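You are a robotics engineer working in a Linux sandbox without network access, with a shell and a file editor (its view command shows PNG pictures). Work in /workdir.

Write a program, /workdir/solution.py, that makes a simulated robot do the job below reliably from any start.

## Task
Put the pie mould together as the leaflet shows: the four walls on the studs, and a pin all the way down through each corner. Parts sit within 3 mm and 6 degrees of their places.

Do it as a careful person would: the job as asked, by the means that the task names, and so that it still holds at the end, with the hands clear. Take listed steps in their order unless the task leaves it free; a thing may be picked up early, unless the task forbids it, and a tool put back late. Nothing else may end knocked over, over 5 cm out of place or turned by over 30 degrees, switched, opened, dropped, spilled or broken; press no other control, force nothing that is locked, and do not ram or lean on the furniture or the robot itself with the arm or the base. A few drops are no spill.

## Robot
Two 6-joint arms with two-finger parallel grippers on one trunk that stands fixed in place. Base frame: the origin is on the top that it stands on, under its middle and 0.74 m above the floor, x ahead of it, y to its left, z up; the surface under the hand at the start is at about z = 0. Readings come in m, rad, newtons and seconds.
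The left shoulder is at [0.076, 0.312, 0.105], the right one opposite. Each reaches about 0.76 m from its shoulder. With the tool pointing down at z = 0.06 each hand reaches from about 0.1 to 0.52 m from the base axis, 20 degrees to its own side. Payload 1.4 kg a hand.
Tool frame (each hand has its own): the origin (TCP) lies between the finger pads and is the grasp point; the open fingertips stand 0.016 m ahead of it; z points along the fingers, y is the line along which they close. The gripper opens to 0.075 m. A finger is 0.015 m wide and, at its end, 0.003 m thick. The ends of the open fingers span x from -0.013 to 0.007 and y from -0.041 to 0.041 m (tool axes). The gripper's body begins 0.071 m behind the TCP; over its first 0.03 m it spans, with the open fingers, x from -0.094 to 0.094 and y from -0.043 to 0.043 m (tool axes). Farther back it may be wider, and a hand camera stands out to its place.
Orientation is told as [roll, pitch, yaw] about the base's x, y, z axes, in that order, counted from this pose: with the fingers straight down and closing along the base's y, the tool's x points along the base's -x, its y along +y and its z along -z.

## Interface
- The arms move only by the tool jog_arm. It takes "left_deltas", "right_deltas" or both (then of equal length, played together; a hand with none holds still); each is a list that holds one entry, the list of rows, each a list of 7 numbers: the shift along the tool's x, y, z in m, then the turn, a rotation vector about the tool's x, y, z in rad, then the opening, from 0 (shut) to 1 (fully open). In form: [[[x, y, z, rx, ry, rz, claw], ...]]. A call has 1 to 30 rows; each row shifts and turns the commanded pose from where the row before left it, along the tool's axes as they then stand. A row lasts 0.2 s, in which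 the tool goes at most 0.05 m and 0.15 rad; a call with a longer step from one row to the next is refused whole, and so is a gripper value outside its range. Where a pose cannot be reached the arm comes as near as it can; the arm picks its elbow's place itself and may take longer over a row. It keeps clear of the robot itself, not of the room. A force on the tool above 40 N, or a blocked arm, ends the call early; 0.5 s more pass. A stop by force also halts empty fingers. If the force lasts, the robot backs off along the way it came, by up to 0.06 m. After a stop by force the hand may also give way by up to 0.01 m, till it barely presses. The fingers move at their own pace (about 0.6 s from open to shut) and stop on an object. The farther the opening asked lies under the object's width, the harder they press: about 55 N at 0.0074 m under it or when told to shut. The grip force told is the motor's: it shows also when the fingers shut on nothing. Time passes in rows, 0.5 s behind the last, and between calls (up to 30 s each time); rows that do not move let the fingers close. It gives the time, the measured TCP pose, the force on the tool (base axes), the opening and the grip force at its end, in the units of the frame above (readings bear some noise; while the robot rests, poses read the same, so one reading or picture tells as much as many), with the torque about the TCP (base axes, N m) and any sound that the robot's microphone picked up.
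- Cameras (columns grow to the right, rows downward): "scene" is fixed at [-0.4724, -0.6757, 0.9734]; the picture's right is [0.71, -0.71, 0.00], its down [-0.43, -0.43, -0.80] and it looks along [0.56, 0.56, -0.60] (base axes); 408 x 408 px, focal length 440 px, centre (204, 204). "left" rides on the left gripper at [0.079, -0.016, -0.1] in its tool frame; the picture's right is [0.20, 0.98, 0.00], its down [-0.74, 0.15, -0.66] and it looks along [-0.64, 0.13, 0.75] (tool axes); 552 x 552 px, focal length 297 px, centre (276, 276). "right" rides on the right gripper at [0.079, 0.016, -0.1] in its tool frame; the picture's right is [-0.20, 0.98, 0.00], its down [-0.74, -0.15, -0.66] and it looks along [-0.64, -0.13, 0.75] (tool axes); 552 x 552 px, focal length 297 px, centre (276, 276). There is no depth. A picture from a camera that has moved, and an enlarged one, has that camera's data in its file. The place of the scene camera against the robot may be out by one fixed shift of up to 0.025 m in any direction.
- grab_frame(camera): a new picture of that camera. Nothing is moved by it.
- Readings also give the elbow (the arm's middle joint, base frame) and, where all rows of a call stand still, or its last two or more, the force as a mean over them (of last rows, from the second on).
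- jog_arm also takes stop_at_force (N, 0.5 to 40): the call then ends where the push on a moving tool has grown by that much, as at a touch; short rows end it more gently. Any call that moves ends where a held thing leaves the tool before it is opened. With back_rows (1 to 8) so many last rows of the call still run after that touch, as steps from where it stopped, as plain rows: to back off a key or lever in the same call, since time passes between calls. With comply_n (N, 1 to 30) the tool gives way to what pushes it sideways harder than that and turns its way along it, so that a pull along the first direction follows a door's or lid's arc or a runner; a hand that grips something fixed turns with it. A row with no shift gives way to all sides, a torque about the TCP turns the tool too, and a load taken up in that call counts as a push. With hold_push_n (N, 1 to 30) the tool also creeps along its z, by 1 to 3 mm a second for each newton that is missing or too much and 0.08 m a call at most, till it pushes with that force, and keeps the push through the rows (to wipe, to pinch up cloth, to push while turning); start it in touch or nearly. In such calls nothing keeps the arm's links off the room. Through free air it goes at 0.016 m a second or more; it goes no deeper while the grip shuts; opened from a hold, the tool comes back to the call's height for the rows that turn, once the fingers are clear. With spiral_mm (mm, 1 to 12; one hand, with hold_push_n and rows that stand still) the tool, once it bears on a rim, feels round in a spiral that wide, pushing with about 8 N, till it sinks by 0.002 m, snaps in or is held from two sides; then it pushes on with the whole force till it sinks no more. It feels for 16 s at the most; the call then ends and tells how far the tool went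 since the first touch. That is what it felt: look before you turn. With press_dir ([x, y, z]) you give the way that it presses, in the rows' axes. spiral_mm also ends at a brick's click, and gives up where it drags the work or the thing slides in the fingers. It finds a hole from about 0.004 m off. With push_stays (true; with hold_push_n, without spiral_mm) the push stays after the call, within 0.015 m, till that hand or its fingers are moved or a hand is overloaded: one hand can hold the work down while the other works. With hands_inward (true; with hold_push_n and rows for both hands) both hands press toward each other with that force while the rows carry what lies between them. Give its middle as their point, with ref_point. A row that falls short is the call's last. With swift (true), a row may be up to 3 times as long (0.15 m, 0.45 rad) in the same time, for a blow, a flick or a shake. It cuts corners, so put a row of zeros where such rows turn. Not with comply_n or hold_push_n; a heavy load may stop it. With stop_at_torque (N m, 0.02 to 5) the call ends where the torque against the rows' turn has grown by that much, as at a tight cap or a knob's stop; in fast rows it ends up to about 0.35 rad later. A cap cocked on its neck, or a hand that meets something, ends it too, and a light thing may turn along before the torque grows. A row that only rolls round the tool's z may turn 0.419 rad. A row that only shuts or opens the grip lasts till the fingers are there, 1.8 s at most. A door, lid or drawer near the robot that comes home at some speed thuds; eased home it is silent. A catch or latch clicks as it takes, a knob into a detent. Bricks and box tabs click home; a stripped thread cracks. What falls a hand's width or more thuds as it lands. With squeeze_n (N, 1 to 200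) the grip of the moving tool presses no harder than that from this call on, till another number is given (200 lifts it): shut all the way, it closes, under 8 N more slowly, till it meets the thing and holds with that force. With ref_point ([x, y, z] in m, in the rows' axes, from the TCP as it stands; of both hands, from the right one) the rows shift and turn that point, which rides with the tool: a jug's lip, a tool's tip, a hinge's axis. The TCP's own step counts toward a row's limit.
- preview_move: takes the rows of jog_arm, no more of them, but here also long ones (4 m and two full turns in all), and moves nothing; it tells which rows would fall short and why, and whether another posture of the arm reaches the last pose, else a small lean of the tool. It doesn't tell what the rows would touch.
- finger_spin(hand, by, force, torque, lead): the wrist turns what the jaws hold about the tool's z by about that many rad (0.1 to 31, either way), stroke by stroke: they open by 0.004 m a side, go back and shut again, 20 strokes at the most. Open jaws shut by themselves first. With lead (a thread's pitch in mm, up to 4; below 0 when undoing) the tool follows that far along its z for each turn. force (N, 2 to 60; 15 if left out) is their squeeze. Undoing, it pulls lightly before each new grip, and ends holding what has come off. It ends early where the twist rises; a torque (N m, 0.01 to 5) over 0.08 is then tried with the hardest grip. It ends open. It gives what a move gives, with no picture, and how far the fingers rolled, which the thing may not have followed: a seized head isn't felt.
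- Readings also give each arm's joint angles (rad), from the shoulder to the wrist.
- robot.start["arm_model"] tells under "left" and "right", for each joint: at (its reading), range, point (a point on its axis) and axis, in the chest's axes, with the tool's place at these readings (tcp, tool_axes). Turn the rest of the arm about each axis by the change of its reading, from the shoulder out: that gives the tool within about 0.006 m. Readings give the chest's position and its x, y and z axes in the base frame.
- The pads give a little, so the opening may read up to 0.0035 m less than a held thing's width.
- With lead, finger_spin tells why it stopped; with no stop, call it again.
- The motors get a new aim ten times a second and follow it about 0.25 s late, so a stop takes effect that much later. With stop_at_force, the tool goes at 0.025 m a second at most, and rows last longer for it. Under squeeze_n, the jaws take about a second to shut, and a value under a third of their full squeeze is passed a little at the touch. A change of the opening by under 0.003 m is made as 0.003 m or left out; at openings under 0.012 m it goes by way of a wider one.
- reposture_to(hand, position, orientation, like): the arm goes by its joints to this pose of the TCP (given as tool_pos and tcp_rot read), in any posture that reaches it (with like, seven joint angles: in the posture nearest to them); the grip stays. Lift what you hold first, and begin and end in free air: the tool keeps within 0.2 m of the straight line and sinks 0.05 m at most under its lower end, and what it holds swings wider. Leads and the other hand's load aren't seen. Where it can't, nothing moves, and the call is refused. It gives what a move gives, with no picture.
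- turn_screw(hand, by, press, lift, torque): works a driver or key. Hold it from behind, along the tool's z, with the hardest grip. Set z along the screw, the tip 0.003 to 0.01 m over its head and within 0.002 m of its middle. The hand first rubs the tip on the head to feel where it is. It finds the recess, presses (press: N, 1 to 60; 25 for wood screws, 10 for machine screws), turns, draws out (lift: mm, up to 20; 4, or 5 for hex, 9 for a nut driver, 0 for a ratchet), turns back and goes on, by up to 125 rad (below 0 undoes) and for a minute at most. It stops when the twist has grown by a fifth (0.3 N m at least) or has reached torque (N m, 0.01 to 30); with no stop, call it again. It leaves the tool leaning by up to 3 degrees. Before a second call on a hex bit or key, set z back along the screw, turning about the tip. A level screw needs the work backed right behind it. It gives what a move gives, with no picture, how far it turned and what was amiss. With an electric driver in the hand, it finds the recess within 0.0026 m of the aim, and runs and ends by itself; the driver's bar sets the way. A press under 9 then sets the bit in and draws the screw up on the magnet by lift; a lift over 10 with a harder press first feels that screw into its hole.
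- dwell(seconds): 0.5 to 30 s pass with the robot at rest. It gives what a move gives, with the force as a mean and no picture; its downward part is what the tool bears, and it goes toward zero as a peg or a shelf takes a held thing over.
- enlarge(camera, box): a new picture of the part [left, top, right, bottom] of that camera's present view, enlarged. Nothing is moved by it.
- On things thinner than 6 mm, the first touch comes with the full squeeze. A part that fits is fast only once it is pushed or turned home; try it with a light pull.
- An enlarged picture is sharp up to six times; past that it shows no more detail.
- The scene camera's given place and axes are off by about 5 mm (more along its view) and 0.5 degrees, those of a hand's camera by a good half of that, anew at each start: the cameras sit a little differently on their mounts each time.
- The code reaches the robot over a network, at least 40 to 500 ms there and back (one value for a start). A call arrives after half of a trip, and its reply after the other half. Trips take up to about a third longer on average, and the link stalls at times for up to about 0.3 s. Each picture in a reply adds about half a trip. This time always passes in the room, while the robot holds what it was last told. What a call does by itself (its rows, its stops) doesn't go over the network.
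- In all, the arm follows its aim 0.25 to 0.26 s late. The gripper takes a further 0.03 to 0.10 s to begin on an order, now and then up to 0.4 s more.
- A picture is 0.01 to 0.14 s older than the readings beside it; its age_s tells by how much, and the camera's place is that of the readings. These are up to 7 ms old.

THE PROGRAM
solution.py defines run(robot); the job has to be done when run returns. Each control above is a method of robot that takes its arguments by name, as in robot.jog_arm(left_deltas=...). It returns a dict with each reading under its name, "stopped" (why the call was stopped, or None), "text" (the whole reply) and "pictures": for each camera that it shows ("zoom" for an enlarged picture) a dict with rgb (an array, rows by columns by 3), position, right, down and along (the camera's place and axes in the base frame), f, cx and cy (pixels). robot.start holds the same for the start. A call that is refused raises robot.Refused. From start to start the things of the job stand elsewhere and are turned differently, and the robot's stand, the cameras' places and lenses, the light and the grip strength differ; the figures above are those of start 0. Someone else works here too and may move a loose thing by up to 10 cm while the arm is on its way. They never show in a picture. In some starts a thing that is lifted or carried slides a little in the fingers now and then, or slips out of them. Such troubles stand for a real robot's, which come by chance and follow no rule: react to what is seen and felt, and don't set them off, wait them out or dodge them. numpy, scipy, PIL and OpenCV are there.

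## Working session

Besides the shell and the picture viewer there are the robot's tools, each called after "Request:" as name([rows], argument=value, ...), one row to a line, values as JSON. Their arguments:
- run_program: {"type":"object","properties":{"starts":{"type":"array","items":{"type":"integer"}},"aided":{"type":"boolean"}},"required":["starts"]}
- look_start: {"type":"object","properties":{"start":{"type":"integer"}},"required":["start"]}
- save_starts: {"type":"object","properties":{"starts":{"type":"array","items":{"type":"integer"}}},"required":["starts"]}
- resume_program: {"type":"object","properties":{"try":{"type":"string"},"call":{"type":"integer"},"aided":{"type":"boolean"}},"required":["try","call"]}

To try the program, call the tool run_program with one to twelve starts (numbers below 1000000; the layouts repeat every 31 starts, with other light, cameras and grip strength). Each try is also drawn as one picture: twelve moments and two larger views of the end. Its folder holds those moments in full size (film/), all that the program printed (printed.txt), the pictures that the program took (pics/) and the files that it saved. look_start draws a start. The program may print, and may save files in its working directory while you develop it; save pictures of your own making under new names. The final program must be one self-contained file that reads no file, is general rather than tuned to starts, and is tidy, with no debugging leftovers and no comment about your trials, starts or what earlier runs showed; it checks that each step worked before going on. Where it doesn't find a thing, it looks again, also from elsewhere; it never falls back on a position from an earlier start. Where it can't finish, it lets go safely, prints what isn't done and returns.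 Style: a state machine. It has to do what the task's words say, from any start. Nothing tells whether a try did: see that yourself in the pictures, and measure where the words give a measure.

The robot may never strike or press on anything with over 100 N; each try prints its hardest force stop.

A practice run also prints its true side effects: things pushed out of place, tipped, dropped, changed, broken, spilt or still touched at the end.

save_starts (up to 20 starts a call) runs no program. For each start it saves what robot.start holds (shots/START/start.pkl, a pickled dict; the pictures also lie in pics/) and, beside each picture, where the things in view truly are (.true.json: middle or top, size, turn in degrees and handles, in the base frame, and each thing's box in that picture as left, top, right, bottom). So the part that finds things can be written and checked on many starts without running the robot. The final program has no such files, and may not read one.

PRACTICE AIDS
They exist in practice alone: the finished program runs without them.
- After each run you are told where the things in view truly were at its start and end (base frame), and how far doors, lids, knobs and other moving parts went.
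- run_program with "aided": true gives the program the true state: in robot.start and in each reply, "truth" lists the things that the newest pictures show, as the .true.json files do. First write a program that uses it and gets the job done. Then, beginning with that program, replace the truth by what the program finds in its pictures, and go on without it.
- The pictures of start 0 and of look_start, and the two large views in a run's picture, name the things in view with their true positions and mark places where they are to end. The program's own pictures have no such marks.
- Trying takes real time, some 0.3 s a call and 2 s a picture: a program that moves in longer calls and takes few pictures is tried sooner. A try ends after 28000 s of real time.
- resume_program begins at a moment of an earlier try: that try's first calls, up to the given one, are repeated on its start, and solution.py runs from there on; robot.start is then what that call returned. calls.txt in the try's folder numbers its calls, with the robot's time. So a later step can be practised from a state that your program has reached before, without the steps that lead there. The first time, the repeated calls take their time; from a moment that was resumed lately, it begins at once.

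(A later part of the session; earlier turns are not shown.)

```bash
cd /workdir; ls; ls src dev; wc -l src/*.py; cat mk.sh; cat dev/mrand.sh
```

```text
__pycache__
dev
mk.sh
pics
runs
shots
solution.py
src
start0
tmp
tools_mont.py
dev:
b2.py
bundle.py
bundle0.py
cal1.py
cal2.py
cal3.py
cal4.py
cover.py
dbg.py
disc.py
disc2.py
ed.py
f1.py
f2.py
f3.py
f4.py
f5.py
f6.py
f7.py
f8.py
f9.py
fallen.py
floor0.py
gl.py
hand1.py
hole.py
inject.py
inject2.py
kin0.py
lay.py
lean.py
lib.py
lying.py
lying2.py
m1.py
m2.py
mall.sh
mock.py
moved.py
mrand.sh
ov.py
p2.py
p3.py
p4.py
p5.py
p6.py
plib.py
probe_lib.py
rec.py
s1.py
s2.py
sc1.py
sc2.py
sc3.py
t1.py
t10.py
t11.py
t12.py
t13.py
t14.py
t2.py
t3.py
t4.py
t5.py
t6.py
t7.py
t8.py
t9.py
tr.py
vis0.py
vp.py
wall1.py
wall2.py

src:
a_geom.py
b_shapes.py
c_vision.py
d_filter.py
e_rig.py
f_scene.py
g_plan.py
h_job.py
   192 src/a_geom.py
   209 src/b_shapes.py
   276 src/c_vision.py
   142 src/d_filter.py
   193 src/e_rig.py
   348 src/f_scene.py
   454 src/g_plan.py
   485 src/h_job.py
  2299 total
#!/bin/bash
cd /workdir; cat src/[a-z]_*.py > solution.py; [ "$1" = final ] || cat dev/dbg.py $1 >> solution.py; python -m py_compile solution.py; python -m pyflakes solution.py 2>/dev/null | head
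#!/bin/bash
cd /workdir; d=tmp/mock$1; shift; mkdir -p $d; OMP_NUM_THREADS=1 OPENBLAS_NUM_THREADS=1 MOCKDIR=/workdir/$d nice -n 19 python -u dev/m1.py "$@" > $d/out.txt 2>&1
```

```bash
cd /workdir; cat src/h_job.py
```

```text
# ------------------------------------------------------------------ the job, as a state machine

SURVEY = np.array([(-0.8, -0.25, 1.75, 1.45, 0.0, 0.0), (-0.03, -0.22, 1.63, 1.4, 0.76, -1.82),
                   (0.79, -0.56, 2.08, 1.47, 0.76, -1.83), (0.95, -0.2, 1.76, 1.49, 0.61, -1.37),
                   (0.01, -0.29, 1.7, 1.48, -0.69, 1.58), (-0.31, -0.06, 1.67, 1.46, -0.69, 1.86),
                   (-0.92, -0.36, 1.52, 1.47, -0.32, 1.81)])
# Heights over its place at which a part is lined up by eye, each with how closely, and how it goes on down.
PAUSES = {LONG_WALL: [(0.018, 0.9 * MM)], SHORT_WALL: [(0.036, 1.8 * MM), (0.016, 0.9 * MM)],
          PIN: [(0.062, 1.2 * MM)]}
PRESS = 0.003
DESCENT = {LONG_WALL: (-PRESS,), SHORT_WALL: (-PRESS,), PIN: (0.038, 0.012, -PRESS)}
FINGER_POINTS = np.array([(0, 0, 0.016), (0.02, 0, 0), (-0.02, 0, 0)])
PATIENCE = 4  # setbacks with a part in the hand, before it is put down and taken anew
MOST_SETBACKS, MOST_STATES, MOST_TURNS = 25, 220, 4


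class Job:
    """The states are the methods from survey to give_up; each returns the next one."""

    def __init__(self, robot):
        self.scene = Scene(robot)
        self.rig, self.belief, self.planner = self.scene.rig, self.scene.belief, Planner(self.scene)
        self.step, self.place, self.searches, self.turns = None, None, 0, Counter()
        self.jostled = False  # whether fitted parts may have been knocked since they were last inspected

    def run(self):
        state, passed, setbacks = self.survey, 0, 0
        while state and setbacks < MOST_SETBACKS + 4:
            if (passed > MOST_STATES or setbacks >= MOST_SETBACKS) and state != self.finish:
                state = self.give_up
            try:
                state, passed = state(), passed + 1
            except (Setback, self.rig.robot.Refused) as trouble:
                print(f'Setback in {state.__name__}: {trouble}.')
                self.planner.caution += 3 * MM * isinstance(trouble, Cramped)
                state, setbacks = self.recover, setbacks + 1
        undone = [f'{len(self.scene.free_slots(shape))} of {count} {NAMES[shape]}s'
                  for shape, count in NEEDED.items() if self.scene.free_slots(shape)]
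        print('Not in place: ' + ', '.join(undone) if undone else 'The pie mould is put together.')
        if self.spun_pins():
            print(f'Rings that lie otherwise than in the leaflet: {len(self.spun_pins())}')

    def survey(self):
        """Look over the whole table with both hands' cameras, from other places each time."""
        arms, views = self.rig.arms, []
        if self.scene.bodies:
            for arm in arms:
                self.park(arm)
        else:
            self.rig.play({arm: [arm.q - (0, 0.3, 0, 0, 0, 0)] for arm in arms})
        for arm in arms:
            self.rig.set_opening(arm, 0)
        shares = self.scene.rng.uniform(0, 0.25 * min(self.searches, 1), SURVEY.shape)
        for q in SURVEY + shares * (REST - SURVEY):
            self.rig.play({arm: [mirrored(arm, q)] for arm in arms})
            views += [self.scene.capture(arm) for arm in arms]
        self.rig.play({arm: [mirrored(arm, REST)] for arm in arms})
        self.searches += 1
        self.scene.discover(views)
        self.jostled = True
        return self.choose

    def choose(self):
        """Take the leaflet's steps in their order, but first clear the mould of loose parts, from the top."""
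        missing, due = self.scene.missing(), self.scene.due()
        if missing and self.searches < 2:
            return self.survey
        if self.jostled or self.all_in_place():
            return self.inspect
        if due is None:
            return self.turn_ring
        loose = [part for shape in reversed(NEEDED) for part in self.scene.every(shape) if part.slot is None]
        parts = [part for part in loose if part.shape is due]
        if FLOOR in missing or not parts:
            self.searches = 1
            raise Setback(f'a {NAMES[FLOOR if FLOOR in missing else due]} is not to be seen')
        parts = [part for part in loose if self.scene.in_mould(part)][:1] or parts
        self.plan(parts, self.scene.free_slots(parts[0].shape))
        return self.fetch

    def fetch(self):
        """Look closely at the part, take it and lift it."""
        part, arm = self.step.part, self.step.arm
        self.park(self.rig.other(arm))
        if not self.spot(arm, part, corners(part)):
            self.lose(part)
        self.plan([part], [self.step.slot])
        arm = self.step.arm
        self.park(self.rig.other(arm))
        self.grasp(arm, part, self.step.grip)
        lifted = pick_way(arm, part.shape, arm.pose)[-1]
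        if part.shape is PIN and self.step.grip.upright:
            self.ease_out(arm, part)
        self.rig.glide(arm, lifted)
        return self.carry

    def carry(self):
        """See how the part sits in the fingers, and decide what the hand can do with it."""
        arm, part = self.step.arm, self.step.part
        seen = self.look(arm, [part], corners(part))[part].seen
        seen = seen or self.spot(self.rig.other(arm), part, corners(part))
        if part.shape is not self.scene.due() or not (seen or part.shape is PIN):
            return self.set_aside
        if not self.step.grip.upright:
            return self.hand_over
        options = []
        for slot in self.scene.free_slots(part.shape):
            costs, places = self.planner.slot_costs(arm, part, slot, inv(part.local)[None])
            options.append((costs[0] + 5 * (slot != self.step.slot), slot, places[0]))
        cost, slot, self.place = min(options, key=lambda option: option[0])
        if cost == np.inf or (slot != self.step.slot and part.shape in WALLS and cost > DETOUR):
            return self.set_aside
        self.step.slot = slot
        return self.line_up

    def hand_over(self):
        """Pass a part that was lying to the other hand, which takes it from its top."""
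        giver, part, width = self.step.arm, self.step.part, self.step.grip.width
        taker, meeting = self.rig.other(giver), self.planner.meeting(self.step, inv(part.local))
        if meeting is None:
            return self.set_aside
        posture, grip = meeting
        self.park(taker)
        self.travel(giver, posture)
        self.look(giver, [part])
        if not self.spot(taker, part, corners(part)):
            return self.set_aside
        self.grasp(taker, part, grip)
        self.step.arm, self.step.grip = taker, grip
        self.let_go(giver, width + 0.016)
        self.park(giver)
        return self.carry

    def set_aside(self):
        """Put the part down on a free spot, to take it anew."""
        self.put_down()
        return self.choose

    def line_up(self):
        """Bring the part over its place and line it up there, watched by both cameras."""
        arm, part, floor = self.step.arm, self.step.part, self.scene.floor
        helper, (first, closely) = self.rig.other(arm), PAUSES[part.shape][0]
        guides = [floor] + (self.scene.hinge_walls(self.place) if part.shape is PIN else [])
        for wall in guides[1:]:
            self.belief.loosen(wall, SEATED[wall.shape] / 2)
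        self.travel(arm, arm.solve(self.tool_over(HOVER[part.shape])))
        self.look(arm, guides + [part])
        if self.misalignment(HOVER[part.shape]) > 0.015:
            raise Setback(f'the {NAMES[part.shape]} or the mould has moved')
        self.rig.settle(arm, self.tool_over(APPROACH[part.shape]), self.aim_points(), 3 * MM)
        self.rig.settle(arm, self.tool_over(first), self.aim_points(), closely)
        lane = arm.solve(np.array([*backed(self.tool_over(0), 0, 1), self.tool_over(0.04)]))
        if not self.spot(helper, part, apply(part.pose, AIM_POINTS[part.shape]), guides, lane):
            raise Setback(f'the {NAMES[part.shape]} is not to be seen in the fingers')
        self.look(arm, guides + [part], apply(part.pose, AIM_POINTS[part.shape]))
        for height, closely in PAUSES[part.shape]:
            self.align(height, closely, guides)
        cost = self.planner.put_costs(arm, part, inv(part.local), floor.pose @ self.place, least=-2 * MM)
        if cost == np.inf:
            raise Setback(f'the {NAMES[part.shape]} has turned in the fingers')
        return self.lower

    def lower(self):
        """Lower the part into its place, and let go once it is down."""
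        arm, part, floor = self.step.arm, self.step.part, self.scene.floor
        for height in DESCENT[part.shape]:
            self.descend(self.tool_over(height))
            if height == DESCENT[PIN][0]:
                self.watch_both([floor])
                if self.misalignment(height) > 0.006:
                    raise Setback('the pin has missed the hole')
        self.belief.loosen(floor, PUSHED / 150)
        if part.shape in WALLS:
            self.watch_both([floor])
            if self.scene.berth(part, floor, SLOTS[part.shape], 1.5) is None:
                raise Setback(f'the {NAMES[part.shape]} does not sit on the studs')
        self.belief.put(part, floor, self.place, SEATED[part.shape])
        self.let_go(arm, RELEASE)
        return self.check

    def check(self):
        """See that the part sits in its place now that the fingers are off it."""
        part, helper = self.step.part, self.rig.other(self.step.arm)
        if not self.sitting(helper, [part]):
            self.examine(helper, part)
        part.slot = self.step.slot
        return self.choose

    def turn_ring(self):
        """Turn a pin in its hole, so that its ring lies along the mould as in the leaflet."""
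        pin = min(self.spun_pins(), key=self.turns.__getitem__)
        self.turns[pin] += 1
        plan = self.planner.turning(pin)
        arm = plan[0] if plan else self.nearer_arm(pin)
        self.park(self.rig.other(arm))
        if not self.spot(arm, pin, corners(pin)):
            self.lose(pin)
        plan = self.planner.turning(pin)
        if not plan:
            return self.choose
        arm, grip, angle = plan
        self.park(self.rig.other(arm))
        self.reach_for(arm, pin, grip)
        for spin in np.linspace(0, angle, int(abs(angle) / 0.5) + 2)[1:]:
            self.rig.glide(arm, shift(z=-PRESS) @ pin.pose @ turn(Z, spin) @ grip.pose)
        self.belief.put(pin, self.scene.floor, pin.local @ turn(Z, angle), SEATED[PIN])
        self.belief.loosen(self.scene.floor, PUSHED / 30)
        self.let_go(arm, grip.opening)
        self.spot(arm, pin, corners(pin))
        return self.choose

    def inspect(self):
        """Go over all fitted parts again."""
        doubtful, self.jostled = self.scene.fitted(), False
        for arm in self.rig.arms:
            if doubtful:
                self.park(self.rig.other(arm))
                self.watch(arm, doubtful, np.vstack([corners(part) for part in doubtful]))
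                sitting = self.sitting(arm, doubtful)
                doubtful = [part for part in doubtful if part not in sitting]
        for part in doubtful:
            self.examine(self.nearer_arm(part), part)
        return self.finish if self.all_in_place() else self.choose

    def finish(self):
        """Take the hands clear."""
        for arm in self.rig.arms:
            self.park(arm)

    def recover(self):
        """Get clear of everything, and go on with what the hands still hold."""
        self.jostled = True
        self.get_clear()
        if not any(arm.load for arm in self.rig.arms):
            return self.choose
        part, grip = self.step.part, self.step.grip
        self.belief.put(part, self.step.arm, grip.flat(part.local), grip.doubt)
        self.step.setbacks += 1
        if self.step.setbacks < PATIENCE:
            return self.carry
        self.planner.discourage(part.shape, grip)
        return self.set_aside

    def give_up(self):
        self.get_clear()
        if any(arm.load for arm in self.rig.arms):
            self.step.setbacks += PATIENCE
            self.put_down()
        return self.finish

    # Looks that the states share.

    def look(self, arm, bodies, points=None):
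        """Take a picture, enlarged around the points, and fit the bodies in it."""
        view = self.scene.capture(arm, points)
        return {body: self.scene.observe(view, body) for body in bodies}

    def watch(self, arm, bodies, points, keep_off=None, shun=()):
        self.rig.set_opening(arm, 0)
        for posture in self.planner.viewpoints(arm, bodies, points, keep_off, shun):
            with suppress(NoWay):
                self.travel(arm, posture)
                break

    def spot(self, arm, part, points, guides=(), keep_off=None):
        """Look at a part, from elsewhere too if need be, and tell whether it was seen."""
        bodies, shun = [*guides, part], []
        holder = [part.parent] if part.parent in self.scene.bodies and part.parent not in guides else []
        if part.shape is PIN and part.parent is None:
            holder = self.scene.boards_under(part)
        for attempt in range(3):
            self.watch(arm, bodies, points, keep_off, shun)
            if self.look(arm, holder + bodies, None if attempt == 1 else points)[part].seen:
                return True
            shun.append(arm.camera.pose[:3, 3])
        return False

    def watch_both(self, guides):
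        arm, part = self.step.arm, self.step.part
        points = apply(part.pose, AIM_POINTS[part.shape])
        fits = [self.look(each, guides + [part], points) for each in (self.rig.other(arm), arm)]
        for body in (self.scene.floor, part):
            if not any(fit[body].seen for fit in fits):
                raise Setback(f'the {NAMES[body.shape]} is not where it should be')

    def sitting(self, arm, parts):
        """Those of the parts that a new picture shows all the way down in their places."""
        view = self.scene.capture(arm, np.vstack([corners(part) for part in parts]))
        self.scene.observe(view, self.scene.floor)
        return [part for part in parts if self.scene.sits(view, part)]

    def examine(self, arm, part):
        """Look closely at a part that should sit in its place, from several sides if need be."""
        self.park(self.rig.other(arm))
        shun = []
        for _ in range(3):
            self.watch(arm, [self.scene.floor, part], corners(part), shun=shun)
            if self.sitting(arm, [part]):
                return
            shun.append(arm.camera.pose[:3, 3])
        self.scene.unseat(part)
        raise Setback(f'the {NAMES[part.shape]} does not sit in its place')

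    def nearer_arm(self, part):
        return max(self.rig.arms, key=lambda arm: arm.side * part.pose[Y, 3])

    def spun_pins(self):
        return [part for part in self.scene.fitted() if spin_cost(part.shape, part.local)]

    def all_in_place(self):
        """Whether all parts sit, and no ring is left that is worth another turn."""
        return self.scene.due() is None and all(self.turns[pin] >= MOST_TURNS for pin in self.spun_pins())

    def plan(self, parts, slots):
        self.step = self.planner.next_step(parts, slots)
        if self.step is None:
            self.lose(parts[0], 'lies where no hand can get at it')

    def lose(self, part, trouble='is not where it was'):
        """Forget a part, so that it is searched for anew."""
        self.scene.forget(part)
        self.searches = 0
        raise Setback(f'the {NAMES[part.shape]} {trouble}')

    # Moves that the states share.

    def tool_over(self, height):
        """The tool's pose with the held part at this height over its place."""
        shape, aside = self.step.part.shape, (0, 0)
        if shape is SHORT_WALL and height > 0.03:
            aside = SIDESTEP * self.place[:2, Y]
        if shape is PIN:
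            walls = [wall for wall in self.scene.hinge_walls(self.place)
                     if wall.shape is SHORT_WALL or height < 0.03]
            aside = self.scene.lead_in(self.place, walls)
        T = self.scene.floor.pose @ shift(*aside, height) @ self.place @ inv(self.step.part.local)
        return tipped(self.step.arm, T) if height > APPROACH[shape] else T

    def align(self, height, closely, guides):
        """Move and look in turn, until the held part hangs right over its place."""
        name = NAMES[self.step.part.shape]
        for _ in range(5):
            if self.misalignment(height) > 0.015:
                raise Setback(f'the {name} or the mould has moved')
            if self.misalignment(height) < closely:
                return
            self.rig.settle(self.step.arm, self.tool_over(height), self.aim_points(), 0.65 * closely)
            self.watch_both(guides)
        if self.misalignment(height) > 2.2 * closely:
            raise Setback(f'the {name} does not line up')

    def descend(self, T):
        self.rig.glide(self.step.arm, T, 0.004)
        if self.rig.miss(self.step.arm, T, self.aim_points())[:, Z].mean() > 0.008:
            raise Setback(f'the {NAMES[self.step.part.shape]} does not go down')

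    def aim_points(self):
        return apply(self.step.part.local, AIM_POINTS[self.step.part.shape])

    def misalignment(self, height):
        return norm(self.rig.miss(self.step.arm, self.tool_over(height), self.aim_points())[:, :2]).max()

    def travel(self, arm, goal):
        """Go through free air, and send an idle other arm out of the way if need be."""
        if joint_room(goal) < 0:
            raise Setback(f'the {arm.name} arm cannot reach that far')
        self.rig.drop_trim(arm)
        other = self.rig.other(arm)
        may_yield = other.load is None and not np.array_equal(goal, mirrored(arm, REST))
        apart = self.planner.gaps(arm, goal[None], arm.hand(), [], self.planner.volume(other))
        if may_yield and apart < 0.03:
            self.park(other)
        try:
            path = self.planner.route(arm, goal)
        except NoWay:
            if not may_yield:
                raise
            self.park(other)
            path = self.planner.route(arm, goal)
        self.rig.play({arm: np.repeat(path, 2, 0)}, 0.6 if arm.load else 1.0)

    def park(self, arm):
        if norm(self.rig.aimed(arm) - mirrored(arm, REST)) > 0.05:
            self.travel(arm, mirrored(arm, REST))

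    def grasp(self, arm, part, grip):
        """Take the part over from where it rests, or from the other hand."""
        try:
            T = self.reach_for(arm, part, grip)
        except Setback:
            self.planner.discourage(part.shape, grip)
            raise
        self.belief.put(part, arm, grip.flat(inv(T) @ part.pose), grip.doubt)
        arm.load, self.rig.other(arm).load = part, None

    def reach_for(self, arm, part, grip):
        """Come at the part along the fingers, look once more, shut them on it and tell where."""
        self.rig.set_opening(arm, grip.opening)
        self.travel(arm, arm.solve(pick_way(arm, part.shape, part.pose @ grip.pose)[2]))
        fit = self.look(arm, [part])[part]
        T, near, stand_off, _ = pick_way(arm, part.shape, part.pose @ grip.pose, grip.upright)
        off = norm(self.rig.miss(arm, stand_off, FINGER_POINTS)).max()
        if off > 0.015 or (fit.count > 25 and fit.quality < 0.33):
            raise Setback(f'the {NAMES[part.shape]} has moved')
        self.rig.settle(arm, near, FINGER_POINTS, 1.5 * MM)
        self.rig.glide(arm, T @ shift(z=PRESS * grip.grounded), 0.006)
        if not grip.grounded:
            self.rig.settle(arm, T, FINGER_POINTS, 1.2 * MM)
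        with suppress(Setback):  # the other hand may lose the part just as this one takes it
            self.rig.grip(arm, 0)
        if not self.rig.holds(arm) or abs(self.rig.width[arm] - grip.width) > 5 * MM:
            self.let_go(arm, grip.opening)
            raise Setback(f'the fingers missed the {NAMES[part.shape]}')
        return T

    def ease_out(self, arm, pin):
        """Rock a pin as it rises; wedged in its hole, it would lift the board and weigh the arm down."""
        low, high = arm.pose, shift(z=0.022) @ arm.pose
        for attempt in range(3):
            if attempt:
                self.rig.glide(arm, low)
            self.rig.rock(arm, (pin.pose @ shift(z=-0.052))[:3, 3], 0.012)
            self.rig.glide(arm, high)
            if self.rig.miss(arm, high, FINGER_POINTS)[:, Z].mean() > -0.004:
                break

    def let_go(self, arm, opening):
        arm.load = None
        self.rig.grip(arm, opening)
        self.rig.glide(arm, arm.pose @ shift(z=-STAND_OFF))

    def put_down(self):
        """Put the held part on a free spot or, if that has failed again and again, right below."""
        arm, part = self.step.arm, self.step.part
        if self.step.setbacks < 2 * PATIENCE:
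            place = self.lower_aside(arm, part)
        else:
            place = self.planner.landing(arm)
            self.rig.glide(arm, shift(z=-PRESS) @ place @ inv(part.local), 0.004)
        self.belief.put(part, None, place, spread(2, 2))
        self.scene.seat(part)
        self.let_go(arm, self.step.grip.width + RELEASE)

    def lower_aside(self, arm, part):
        """Lower the held part onto a free spot or into a free post, and tell its pose there."""
        place = self.planner.spare_place(self.step)
        guide = min(self.scene.every(FLOOR, *STANDS), key=lambda body: norm((body.pose - place)[:2, 3]))
        place = inv(guide.pose) @ place

        def over(height):
            return shift(z=height) @ guide.pose @ place @ inv(part.local)

        self.travel(arm, arm.solve(tipped(arm, over(HOVER[part.shape]))))
        self.rig.settle(arm, over(0.045), self.aim_points(), 3 * MM)
        self.spot(self.rig.other(arm), part, corners(part), [guide], arm.solve(backed(over(0), 0, 1)))
        self.look(arm, [guide, part])
        self.rig.settle(arm, over(0.038), self.aim_points(), 1 * MM)
        for height in (0.018, -PRESS):
            self.descend(over(height))
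        return over(0) @ part.local

    def get_clear(self):
        """Open empty hands and draw them back, then lift what is held out of harm's way."""
        for arm in sorted(self.rig.arms, key=lambda arm: arm.load is not None):
            if arm.load and not self.rig.holds(arm):
                part, arm.load = arm.load, None
                self.lose(part)
            if arm.load is None and self.rig.holds(arm):
                self.rig.grip(arm, self.rig.width[arm] + RELEASE)
            with suppress(Setback):
                self.withdraw(arm)
                if self.rig.other(arm).load:
                    self.park(arm)

    def withdraw(self, arm):
        if self.planner.gaps(arm, arm.q[None], arm.hand(), self.scene.besides(arm.load)) < 0.012:
            ways = shift(z=np.array([0.07, 0.035])) @ arm.pose if arm.load else backed(arm.pose, 1, 0.5)
            for way in ways[joint_room(arm.solve(ways)) > 0.01][:1]:
                self.rig.glide(arm, way)


def run(robot):
    Job(robot).run()
```

```bash
cd /workdir; (timeout 500 dev/mrand.sh A 2 3 &  timeout 500 dev/mrand.sh B 5 7 & wait); tail -30 tmp/mockA/out.txt; tail -30 tmp/mockB/out.txt
```

```text
The pie mould is put together.
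2 sim 449 cpu 140 pics 100
The pie mould is put together.
3 sim 400 cpu 53 pics 94
The pie mould is put together.
5 sim 418 cpu 80 pics 98
The pie mould is put together.
7 sim 371 cpu 59 pics 91
```

```bash
cd /workdir; cat src/f_scene.py; cat src/e_rig.py
```

```text
# ------------------------------------------------------------------ finding and following things

NEEDED = {LONG_WALL: 2, SHORT_WALL: 2, PIN: 4}
NAMES = {FLOOR: 'mould floor', LONG_WALL: 'long wall', SHORT_WALL: 'short wall', PIN: 'pin',
         LEAFLET: 'leaflet', **{shape: 'parts board' for shape in STANDS}}
# How the parts stand or lie on a level surface, and (roll, pitch) where an edge props them up.
TILTS = {LONG_WALL: (0, 90, -100), SHORT_WALL: (0, 90, -95), PIN: (93,)}
PROPPED = {LONG_WALL: [*product((-14, 0, 14, 90, -100), (-5, 5)), *product((95, -105), (-22, 22))],
           SHORT_WALL: [(-14, 0), (14, 0), (0, -12), (0, 12), (75, 0), (107, 0), (-80, 0), (-110, 0)],
           PIN: [(80, 0), (105, 0)]}
TABLE_AREA = np.array([(0.08, -0.62), (0.68, 0.72)])
FINEST_ZOOM = 3 / MM

# How far a part may be off when it sits in its place, when it has stuck on its way down and when it
# lies askew; how a thing may be pushed over the table, and how it may slide between the pads.
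SEATED = {LONG_WALL: spread((0.6, 0.6, 0.15), (0.5, 0.1, 0.6)),
          SHORT_WALL: spread((0.6, 0.6, 0.15), (0.8, 0.3, 1.8)), PIN: spread((0.9, 0.9, 0.3), (1, 1, 8))}
STUCK = {LONG_WALL: spread((1.5, 1.5, 4), (3, 2, 1)), SHORT_WALL: spread((1.5, 1.5, 4), (3, 4, 2)),
         PIN: spread((0.1, 0.1, 6), 0.1)}
ASKEW, TWIRLED = spread(3, 4), spread(0.5, (0.5, 0.5, 20))
PUSHED, SLID = spread((8, 8, 0.3), (0.1, 0.1, 6)), spread((3.5, 0.1, 3.5), (0.2, 6, 0.2))
LEVEL, ALONG_PADS = (1, 1, 0, 0, 0, 1), (1, 0, 1, 0, 1, 0)


def resting(shape, roll, pitch=0):
    """The pose of a shape that is tilted so far and rests with its middle over the origin."""
    T = turn(Y, pitch * DEG) @ turn(X, roll * DEG) @ shift(*-shape.extent.mean(0))
    return shift(z=-(apply(T, shape.points)[:, Z] - abs(shape.radius)).min()) @ T


def corners(body):
    return apply(body.pose, body.shape.corners)


def evidence(fit):
    return (fit.quality - 0.33) * np.sqrt(fit.count)


class Scene:
    """The bodies whose places are known, and the looking that keeps them known."""

    def __init__(self, robot):
        self.belief, self.rng = Belief(), np.random.default_rng(0)
        self.rig, self.bodies, self.lost = Rig(robot, self.belief), [], []

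    @property
    def floor(self):
        return self.every(FLOOR)[0]

    def every(self, *shapes):
        return [body for body in self.bodies if body.shape in shapes]

    def besides(self, *bodies):
        return [body for body in self.bodies if body not in bodies]

    def fitted(self):
        return [body for body in self.bodies if body.slot is not None]

    def missing(self):
        return [shape for shape in NAMES if len(self.every(shape)) < NEEDED.get(shape, 1)]

    def free_slots(self, shape):
        taken = [part.slot for part in self.every(shape)]
        return [slot for slot in range(NEEDED[shape]) if slot not in taken]

    def due(self):
        """The kind of part that the leaflet asks for next."""
        return next(filter(self.free_slots, NEEDED), None)

    def in_mould(self, part):
        points = apply(inv(self.floor.pose) @ part.pose, part.shape.points)
        return (abs(points[:, :2]) < FLOOR.extent[1, :2]).all(1).any()

    def posts(self):
        """Where pins may stand on the boards."""
        return [T for board in self.every(*STANDS) for T in board.pose @ STANDS[board.shape]]

    def boards_under(self, part):
        boards = self.every(*STANDS)
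        return [board for board in boards if (abs((inv(board.pose) @ part.pose)[:2, 3]) < 0.13).all()]

    def add(self, shape, T, cov):
        self.bodies.append(Body(self.belief, None, T, cov, shape))
        return self.bodies[-1]

    def forget(self, part):
        self.bodies.remove(part)
        self.lost.append((part.shape, part.pose))

    def berth(self, part, holder, places, lenience):
        """Which of the places in the holder's frame the part is at, if any."""
        points = SEAT_POINTS[part.shape]
        misses = apply(inv(holder.pose) @ part.pose, points) - apply(places, points)
        misses[..., Z] *= np.where(misses[..., Z] < 0, 0.4, 1)
        found = np.flatnonzero((norm(misses / (2.8 * MM, 2.8 * MM, 2 * MM)) < lenience).all(1))
        return int(found[0]) if len(found) else None

    def seat(self, part, lenience=1.0):
        """Tie a part to the slot or the post in which it is seen to sit."""
        holders = [(self.floor, SLOTS[part.shape])]
        holders += [(board, STANDS[board.shape]) for board in self.every(*STANDS) if part.shape is PIN]
        for holder, places in holders:
            index = self.berth(part, holder, places, lenience)
            if index is not None:
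                spin = heading(inv(holder.pose @ places[index]) @ part.pose) * (part.shape is PIN)
                self.belief.put(part, holder, places[index] @ turn(Z, spin), SEATED[part.shape])
                part.slot = index if holder is self.floor else None

    def hinge_walls(self, place):
        """The fitted walls whose knuckles take a pin at this place."""
        return [wall for wall in self.fitted() if wall.shape in WALLS and (inv(wall.local) @ place)[Y, 3] > 0]

    def unseat(self, part):
        """Count a part as loose, and with it those that would come along if it were lifted."""
        for other in self.fitted():
            pinned = other.shape is PIN and part in self.hinge_walls(other.local)
            if pinned or (part.shape is LONG_WALL and other.shape is not LONG_WALL):
                other.slot = None
        part.slot = None
        self.belief.loosen(part, STUCK[part.shape] + ASKEW / 4)

    def lead_in(self, place, walls):
        """How far beside its place a pin meets the knuckles of these walls, as they stand."""
        offsets = []
        for wall in walls:
            along, up = (CORNER[Y], WALL_TOP) if wall.shape is SHORT_WALL else (CORNER[X], WALL_TOP / 2)
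            mouths = apply(wall.local, np.array([(x, KNUCKLE_OUT, up) for x in (-along, along)]) * MM)
            offsets.append(min(mouths[:, :2] - place[:2, 3], key=norm))
        return np.mean(offsets, 0) if offsets else np.zeros(2)

    # Following known things.

    def mask_robot(self, lens, arm):
        lens.pose = arm.camera.pose
        lens.uncover()
        for each in self.rig.arms:
            links = arm_balls(each.side, each.q + each.error, body_balls(each.side))
            lens.cover([apply(each.pose, piece) for piece in hand_pieces(each.opening)],
                       carry(each.stand.pose, links[:LINK_BALLS] if each is arm else links))

    def looks_of(self, body):
        """The shape to match for a body, and the bodies that may hide it."""
        parts = self.fitted() if body.shape is FLOOR else []
        return Assembly(body, parts) if parts else body.shape, self.besides(body, *parts)

    def foresee(self, arm, q, bodies):
        """What a picture from this posture would tell about each of the bodies."""
        present, arm.q = arm.q, q
        lens = self.rig.lens(arm)
        self.mask_robot(lens, arm)
        outlines = [Outline(lens, body.shape, body.pose, self.besides(body)) for body in bodies]
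        arm.q = present
        return [(outline.pull.T * outline.trust(0.5)) @ outline.pull for outline in outlines]

    def capture(self, arm, points=None):
        """A picture, enlarged around the points where they fill little of it."""
        box = None
        if points is not None:
            lens, seen = self.rig.lens(arm), apply(inv(arm.camera.pose), points)
            pixels, scale = lens.pixels(seen), lens.f / max(seen[:, Z].mean(), 0.05)
            side = max(np.ptp(pixels, axis=0).max() + 0.09 * scale, lens.size * scale / FINEST_ZOOM)
            if side < 0.75 * lens.size:
                corner = np.clip((pixels.min(0) + pixels.max(0) - side) / 2, 0, lens.size - side).astype(int)
                box = [*corner.tolist(), *(corner + int(side)).tolist()]
        view = View(self.rig.picture(arm, box), arm, self.rig.state())
        self.mask_robot(view, arm)
        return view

    def observe(self, view, body, may_move=True):
        """Fit a body in a view and learn from it."""
        camera, (shape, screens) = view.arm.camera, self.looks_of(body)
        view.pose = camera.pose
        slack = self._slack(view, body) if may_move else None
        if slack is not None and body.parent in self.rig.arms:
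            self.belief.loosen(body, slack / 100)
        cov = 2 * self.belief.doubt(camera, body) + spread(0.4, 0.3)
        fit = fit_shape([view], shape, body.pose, cov, screens, self.rng)
        # The less likely the pose that was found, the clearer its edges have to be.
        change = to_twist(inv(body.pose) @ fit.pose)
        fit.quality -= np.clip(0.01 * (change @ np.linalg.solve(cov, change) - 6), 0, 0.1)
        if slack is not None and fit.count > 12 and fit.quality < 0.66:
            near = fit_shape([view], shape, body.pose, cov + slack, screens, self.rng)
            rivals = [near] if near.quality > max(fit.quality + 0.07, 0.49) else []
            if max(fit.quality, near.quality) < 0.55:
                far = [fit_shape([view], shape, T, cov + slack / 2, screens, self.rng)
                       for T in self._far_guesses(view, body)]
                rivals += [other for other in far if other.quality > max(fit.quality + 0.12, 0.5)
                           and other.count > 0.3 * len(body.shape.points)
                           and self._has_room(body.shape, other.pose, screens)]
            rivals = [other for other in rivals if other.count > 0.6 * fit.count]
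            if rivals:
                fit = max(rivals, key=evidence)
                self._follow(body, fit.pose)
                self.belief.loosen(body, slack)
                if body.shape is FLOOR or body.parent is self.rig.other(view.arm):
                    view.arm.stumble()
        if fit.seen:
            self.belief.fuse(camera, body, fit)
        return fit

    def sits(self, view, part):
        """Whether a view shows the part all the way down, though the fit starts from higher up."""
        view.pose, points = view.arm.camera.pose, SEAT_POINTS[part.shape]
        cov = self.belief.doubt(view.arm.camera, part) + spread(0.4, 0.3) + STUCK[part.shape]
        fit = fit_shape([view], part.shape, part.pose @ shift(z=4 * MM), cov, self.besides(part), self.rng)
        miss = apply(inv(self.floor.pose) @ fit.pose, points) - apply(part.local, points)
        return fit.seen and miss[:, Z].max() < 2.5 * MM and norm(miss[:, :2]).max() < 3 * MM

    def _follow(self, body, T):
        """Move a body to T, but a held part only between the pads, and floor and boards only on the table."""
        change = inv(body.pose) @ T
        if body.parent in self.rig.arms:
            body.local = from_twist(to_twist(body.local @ change @ inv(body.local)) * ALONG_PADS) @ body.local
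        else:
            body.local = body.local @ from_twist(to_twist(change) * (1 if body.shape in NEEDED else LEVEL))

    def _slack(self, view, body):
        """How a body may have moved since it was last seen, if the view can tell."""
        if body.parent is None:
            pushed = transfer(PUSHED, inv(body.pose) @ shift(*corners(body).mean(0)))
            return pushed + ASKEW / 2 if body.shape in NEEDED else pushed
        if body.parent in self.rig.arms:
            return None if body.shape is PIN and body.parent is view.arm else transfer(SLID, inv(body.local))
        if body.parent is self.floor and body.slot is None:
            return ASKEW
        return TWIRLED if body.shape is PIN else None

    def _far_guesses(self, view, body):
        """Where a body may be that has swung in the fingers, turned in its hole or been moved."""
        if body.parent in self.rig.arms:
            return body.parent.pose @ turn(Y, np.array([-40, -18, 18, 40]) * DEG) @ body.local
        if body.parent is not None:
            return body.pose @ turn(Z, np.array([-45, 45, 90]) * DEG) if body.shape is PIN else []
        centre = corners(body).mean(0)[:2]
        chart = Chart([view], centre - 0.13, centre + 0.13)
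        return [T for _, T in chart.search(body.shape, shift(*-centre) @ body.pose, 0, 3, 75 * DEG)]

    # Finding missing things.

    def review(self, views, bodies, may_move=False):
        """Go through earlier views again, to learn where their cameras were."""
        present = self.rig.state()
        for view in views:
            self.rig.restore(view.state)
            view.pose = view.arm.camera.pose
            for body in bodies:
                if len(Outline(view, body.shape, body.pose).weight) > 70:
                    self.observe(view, body, may_move)
            self.mask_robot(view, view.arm)
        self.rig.restore(present)

    def discover(self, views):
        """Add the missing things that the views show, the large ones first."""
        known = FLOOR not in self.missing()
        if not known and not self._find_floor(views):
            return
        self.review(views, self.every(FLOOR, *STANDS), known)
        boards = {shape: [np.eye(4)] for shape in STANDS if shape in self.missing()}
        if boards:
            guesses = self._guess(views, boards, 3)
            self._admit(views, guesses, spread((8, 8, 0.3), (0.05, 0.05, 2)), 2 * PUSHED)
            self.review(views, self.every(FLOOR, *STANDS))
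        if LEAFLET in self.missing():
            guesses = self._guess(views, {LEAFLET: [LEAFLET_REST]}, 2, 0.5)
            self._admit(views, guesses, spread((8, 25, 4), 2), spread(4, 1))
        self._find_parts(views, WALLS)
        self._find_pins(views, self.posts(), SPINS[:6] if known else SPINS[:1], 1.5)
        if known:  # an empty corner shows much of a pin's outline, so a pin there has to be very clear
            self._find_pins(views, self.floor.pose @ SLOTS[PIN], SPINS[:6], 3.8)
        self._find_parts(views, (PIN,))

    def _find_floor(self, views):
        """The arms' errors aren't known yet, so each view is searched on its own."""
        found = []
        for view in views:
            _, T = Chart([view], *TABLE_AREA).search(FLOOR, np.eye(4), 0.4, 1)[0]
            found.append(fit_shape([view], FLOOR, T, spread(12, 4), (), self.rng))
            if sum(evidence(fit) > 4 for fit in found) > 1:
                break
        fit = max(found, key=evidence)
        if evidence(fit) > 3:
            T = shift(*fit.pose[:2, 3]) @ turn(Z, heading(fit.pose))
            return self.add(FLOOR, T, spread((25, 25, 0.3), (0.05, 0.05, 5)))

    def _find_pins(self, views, holes, spins, least):
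        if PIN in self.missing():
            guesses = [(PIN, T) for hole in holes for T in hole @ spins
                       if self._has_room(PIN, T, self.bodies)]
            self._admit(views, guesses, spread(2, (2, 2, 8)), spread(2, 3), least)

    def _find_parts(self, views, shapes, propped=False):
        """Search again after each find, as the edges of a clear part may have outshone another."""
        shapes = [shape for shape in shapes if shape in self.missing()]
        if not shapes:
            return
        levels, known = shift(z=np.array([0, BOARD_TOP * MM])), len(self.bodies)
        rests = {shape: [level @ resting(shape, tilt) for tilt in TILTS[shape] for level in levels]
                 + [resting(shape, *tilts) for tilts in PROPPED[shape] if propped] for shape in shapes}
        guesses = [(shape, T) for shape, T in self.lost if shape in shapes][-2:]
        guesses += self._guess(views, rests, 4)
        self._admit(views, guesses, spread(4, 3.5), spread(2.5, 2), 1.5 if propped else 3)
        if len(self.bodies) > known or not propped:
            self._find_parts(views, shapes, True)

    def _guess(self, views, rests, count, grey=0):
        """Likely poses for shapes that rest in these ways, from the edges that no known body accounts for."""
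        for view in views:
            for body in self.bodies:
                if body.shape is LEAFLET:
                    view.cover([corners(body)])
                else:
                    view.cover_edges(Outline(view, body.shape, body.pose, self.besides(body)))
        chart, guesses = Chart(views, *TABLE_AREA), []
        for shape, own in rests.items():
            found = [guess for rest in own for guess in chart.search(shape, rest, grey, count)]
            found.sort(key=lambda guess: -guess[0])
            guesses += [(shape, T) for _, T in found[:2 * len(own) + 4]]
        return guesses

    def _admit(self, views, guesses, doubt, cov, least=1.5):
        """Fit each guess to all views, and add the clearest that have room among the known bodies."""
        fits = [(shape, fit_shape(views, shape, T, doubt, self.bodies, self.rng)) for shape, T in guesses]
        for shape, fit in fits:
            if shape not in NEEDED:
                apart = [fit_shape([view], shape, fit.pose, spread(5, 1), self.bodies, self.rng)
                         for view in views]
                fit.quality = np.average([f.quality for f in apart], weights=[f.count + 1e-9 for f in apart])
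        for shape, fit in sorted(fits, key=lambda pair: -evidence(pair[1])):
            wanted = shape in self.missing() and evidence(fit) > least
            if wanted and self._has_room(shape, fit.pose, self.bodies):
                body = self.add(shape, fit.pose, cov)
                if shape in NEEDED:
                    self.seat(body, 2.5)

    def _has_room(self, shape, T, bodies):
        points = shape.points[shape.points[:, Z] > -0.025]
        for body in bodies:
            own = apply(inv(body.pose) @ T, points)
            low, high = body.shape.extent
            overlap = ((own > low - 2 * MM) & (own < high + 2 * MM)).all(1).mean()
            peers = body.slot is None and (shape in NEEDED) == (body.shape in NEEDED)
            if overlap > (0.06 if peers else 0.3 if body.shape is shape else 1):
                return False
            if (body.shape.distance(own) < -3.5 * MM).mean() > 0.06:
                return False
        return shape not in NEEDED or apply(T, points)[:, Z].min() > -8 * MM


# ------------------------------------------------------------------ driving the robot

JOINT_STICTION = np.array([2.5, 4.0, 7.0, 5.0, 2.0, 2.5]) * 1e-3
JOINT_LEEWAY = np.array([0.005, 0.3, 0.18, 0.005, 0.005, 0.005])
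MOST_TRIM = 0.016  # an arm that needs more than this sideways doesn't sag, it leans on something


class Setback(Exception):
    """A step didn't go as planned."""


class NoWay(Setback):
    """No way was found, and nothing has moved."""


class Cramped(Setback):
    """An arm stopped short to keep clear of the robot itself."""


def between(A, B, share):
    step = to_twist(inv(A) @ B)
    return A @ from_twist(step * share)


def size_of(T):
    """How far and by what angle a motion goes."""
    twist = to_twist(T)
    return norm(twist[:3]), norm(twist[3:])


def read_tool(reply, name):
    rotation = Rotation.from_euler('xyz', reply[name + '_tcp_rot'])
    return pose(rotation, reply[name + '_tool_pos']) @ TOOL_DOWN


def read_camera(picture):
    axes = np.transpose([picture['right'], picture['down'], picture['along']])
    return pose(Rotation.from_matrix(axes), picture['position'])


class Rig:
    """Turns joint paths into rows, and keeps the arms' readings up to date."""

    def __init__(self, robot, belief):
        self.robot, self.arms = robot, []
        # An arm's aim is what it was told, less the trim that makes up for its sag.
        self.told, self.aim, self.claw, self.width, self.skew = {}, {}, {}, {}, {}
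        for name, side in SIDES.items():
            tool = read_tool(robot.start, name)
            arm = Arm(belief, name, inverse(side, tool))
            self.arms.append(arm)
            self.told[arm], self.aim[arm], self.claw[arm], self.width[arm] = tool, tool, 1.0, FULL_OPENING
            # A camera's given place is off from the tool's readings by a fixed shift and turn.
            given, meant = read_camera(robot.start['pictures'][name]), tool @ MOUNTS[name]
            self.skew[arm] = meant[:3, :3] @ given[:3, :3].T, meant[:3, 3] - given[:3, 3]

    def other(self, arm):
        return self.arms[1 - self.arms.index(arm)]

    def state(self):
        return [(arm.q, arm.opening) for arm in self.arms]

    def restore(self, state):
        for arm, (q, opening) in zip(self.arms, state):
            arm.moved_to(q)
            arm.opening = opening

    def aimed(self, arm):
        return inverse(arm.side, self.aim[arm])

    def drop_trim(self, arm):
        self.aim[arm] = self.told[arm]

    def _rows(self, arm, postures, pace):
        """Tool poses, one for each row, that pass through the postures."""
        poses, q = [], self.aimed(arm)
        for goal in postures:
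            for count in range(1, 500):
                stretch = forward(arm.side, np.linspace(q, goal, count + 1))
                sizes = np.array([size_of(step) for step in inv(stretch[:-1]) @ stretch[1:]])
                if (sizes < np.multiply(pace, (0.048, 0.145))).all():
                    break
            poses, q = poses + list(stretch[1:]), goal
        return poses

    def play(self, paths, pace=1.0):
        """Move arms together through lists of postures; if they get cramped, go back a little."""
        poses = {arm: self._rows(arm, path, pace) for arm, path in paths.items()}
        trails = {arm: inverse(arm.side, np.array([self.aim[arm], *own])) for arm, own in poses.items()}
        try:
            self._send(poses)
        except Cramped:
            ways = {arm: trail[norm(trail - arm.q).argmin()::-1][:4] for arm, trail in trails.items()}
            self._send({arm: self._rows(arm, way, pace) for arm, way in ways.items()})
            raise

    def _send(self, poses):
        length = max(map(len, poses.values()))
        for first in range(0, length, 30):
            deltas, aim, told = {}, dict(self.aim), dict(self.told)
            for arm, own in poses.items():
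                rows = []
                for i in range(first, min(first + 30, length)):
                    target = own[min(i, len(own) - 1)]
                    step = to_twist(inv(aim[arm]) @ target)
                    rows.append([*step.tolist(), self.claw[arm]])
                    aim[arm], told[arm] = target, told[arm] @ from_twist(step)
                deltas[arm.name + '_deltas'] = [rows]
            reply = self.robot.jog_arm(**deltas)
            self.aim, self.told = aim, told
            self._take_in(reply)
            trouble = reply['stopped'] or next((key for key in reply if 'reach' in key), None)
            if trouble:
                for arm in poses:
                    self.aim[arm] = self.told[arm] = read_tool(reply, arm.name)
                raise (Cramped if 'reach' in trouble or 'body' in trouble else Setback)(trouble)

    def _take_in(self, reply):
        for arm in self.arms:
            arm.moved_to(inverse(arm.side, read_tool(reply, arm.name)))
            self.width[arm] = reply[arm.name + '_grip_width']
            arm.opening = max(self.width[arm], 0 if arm.load is None else 3 * MM)

    def line(self, arm, T, step=0.01):
        """Postures along the straight way from the aim to the true tool pose T."""
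        start = arm.pose_at(self.aimed(arm))
        far, angle = size_of(inv(start) @ T)
        count = int(max(far / step, angle / (6 * step))) + 1
        postures = arm.solve(np.array([between(start, T, (i + 1) / count) for i in range(count)]))
        if joint_room(postures, JOINT_LEEWAY).min() < 0:
            raise Setback(f'the {arm.name} arm cannot reach that far')
        return postures

    def glide(self, arm, T, step=0.01):
        """Go straight to T, leading each joint by what its friction would leave it behind."""
        postures = self.line(arm, T, step)
        lead = JOINT_STICTION * np.tanh((postures[-1] - arm.q) / 0.003)
        self.play({arm: [*(postures + lead), postures[-1] + lead, postures[-1]]})

    def rock(self, arm, pivot, rise):
        """Raise the tool while it wobbles about a point."""
        phase, pivot = np.linspace(0, 4 * np.pi, 13), shift(*pivot)
        wobble = turn(X, 2 * DEG * np.cos(phase)) @ turn(Y, 2 * DEG * np.sin(phase))
        postures = arm.solve(shift(z=rise * phase / phase[-1]) @ pivot @ wobble @ inv(pivot) @ arm.pose)
        self.play({arm: np.clip(postures[np.isfinite(postures).all(1)], JOINT_LOW + 0.02, JOINT_HIGH - 0.02)})

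    def miss(self, arm, T, points):
        """How far points that ride with the tool are from where they would be with it at T."""
        return apply(arm.pose, points) - apply(T, points)

    def settle(self, arm, T, points, tolerance):
        """Glide to T again and again, trimming the aim, until the readings agree."""
        miss = self.miss(arm, T, points)
        for attempt in range(4):
            if norm(miss * (1, 1, 0.6)).max() < tolerance:
                break
            self.glide(arm, T)
            before, miss = miss, self.miss(arm, T, points)
            stays_up = attempt and min(before[:, Z].mean(), miss[:, Z].mean()) > 5 * MM
            if stays_up or norm((self.told[arm] - self.aim[arm])[:2, 3]) > MOST_TRIM:
                self.drop_trim(arm)
                self.glide(arm, arm.pose)
                raise Setback(f'the {arm.name} hand is held back')
            share = np.interp(norm(miss.mean(0)), (3 * MM, 9 * MM), (0.35, 0.7))
            self.aim[arm] = between(self.aim[arm], forward(arm.side, arm.q), share)

    def set_opening(self, arm, opening):
        """The fingers go there with the arm's next move."""
        self.claw[arm] = float(np.clip(opening / FULL_OPENING, 0, 1))
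        arm.opening = max(arm.opening, min(opening, FULL_OPENING))

    def grip(self, arm, opening):
        self.set_opening(arm, opening)
        self.play({arm: [self.aimed(arm)] * 2})

    def holds(self, arm):
        return self.claw[arm] == 0 and self.width[arm] > 1.2 * MM

    def lens(self, arm):
        picture = self.robot.start['pictures'][arm.name]
        return Lens(arm.camera.pose, picture['f'], (picture['cx'], picture['cy']), len(picture['rgb']))

    def picture(self, arm, box=None):
        if box is None:
            picture = self.robot.grab_frame(camera=arm.name)['pictures'][arm.name]
        else:
            picture = self.robot.enlarge(camera=arm.name, box=box)['pictures']['zoom']
        camera, (skew, offset) = read_camera(picture), self.skew[arm]
        camera[:3, :3], camera[:3, 3] = skew @ camera[:3, :3], camera[:3, 3] + offset
        arm.moved_to(inverse(arm.side, camera @ inv(MOUNTS[arm.name])))
        return picture
```

```bash
cd /workdir; cp -r src tmp/src_034; ./mk.sh; wc -l solution.py; df -h . | tail -1
```

```text
2373 solution.py
/dev/vda        252G   14G   69G  17% /
```

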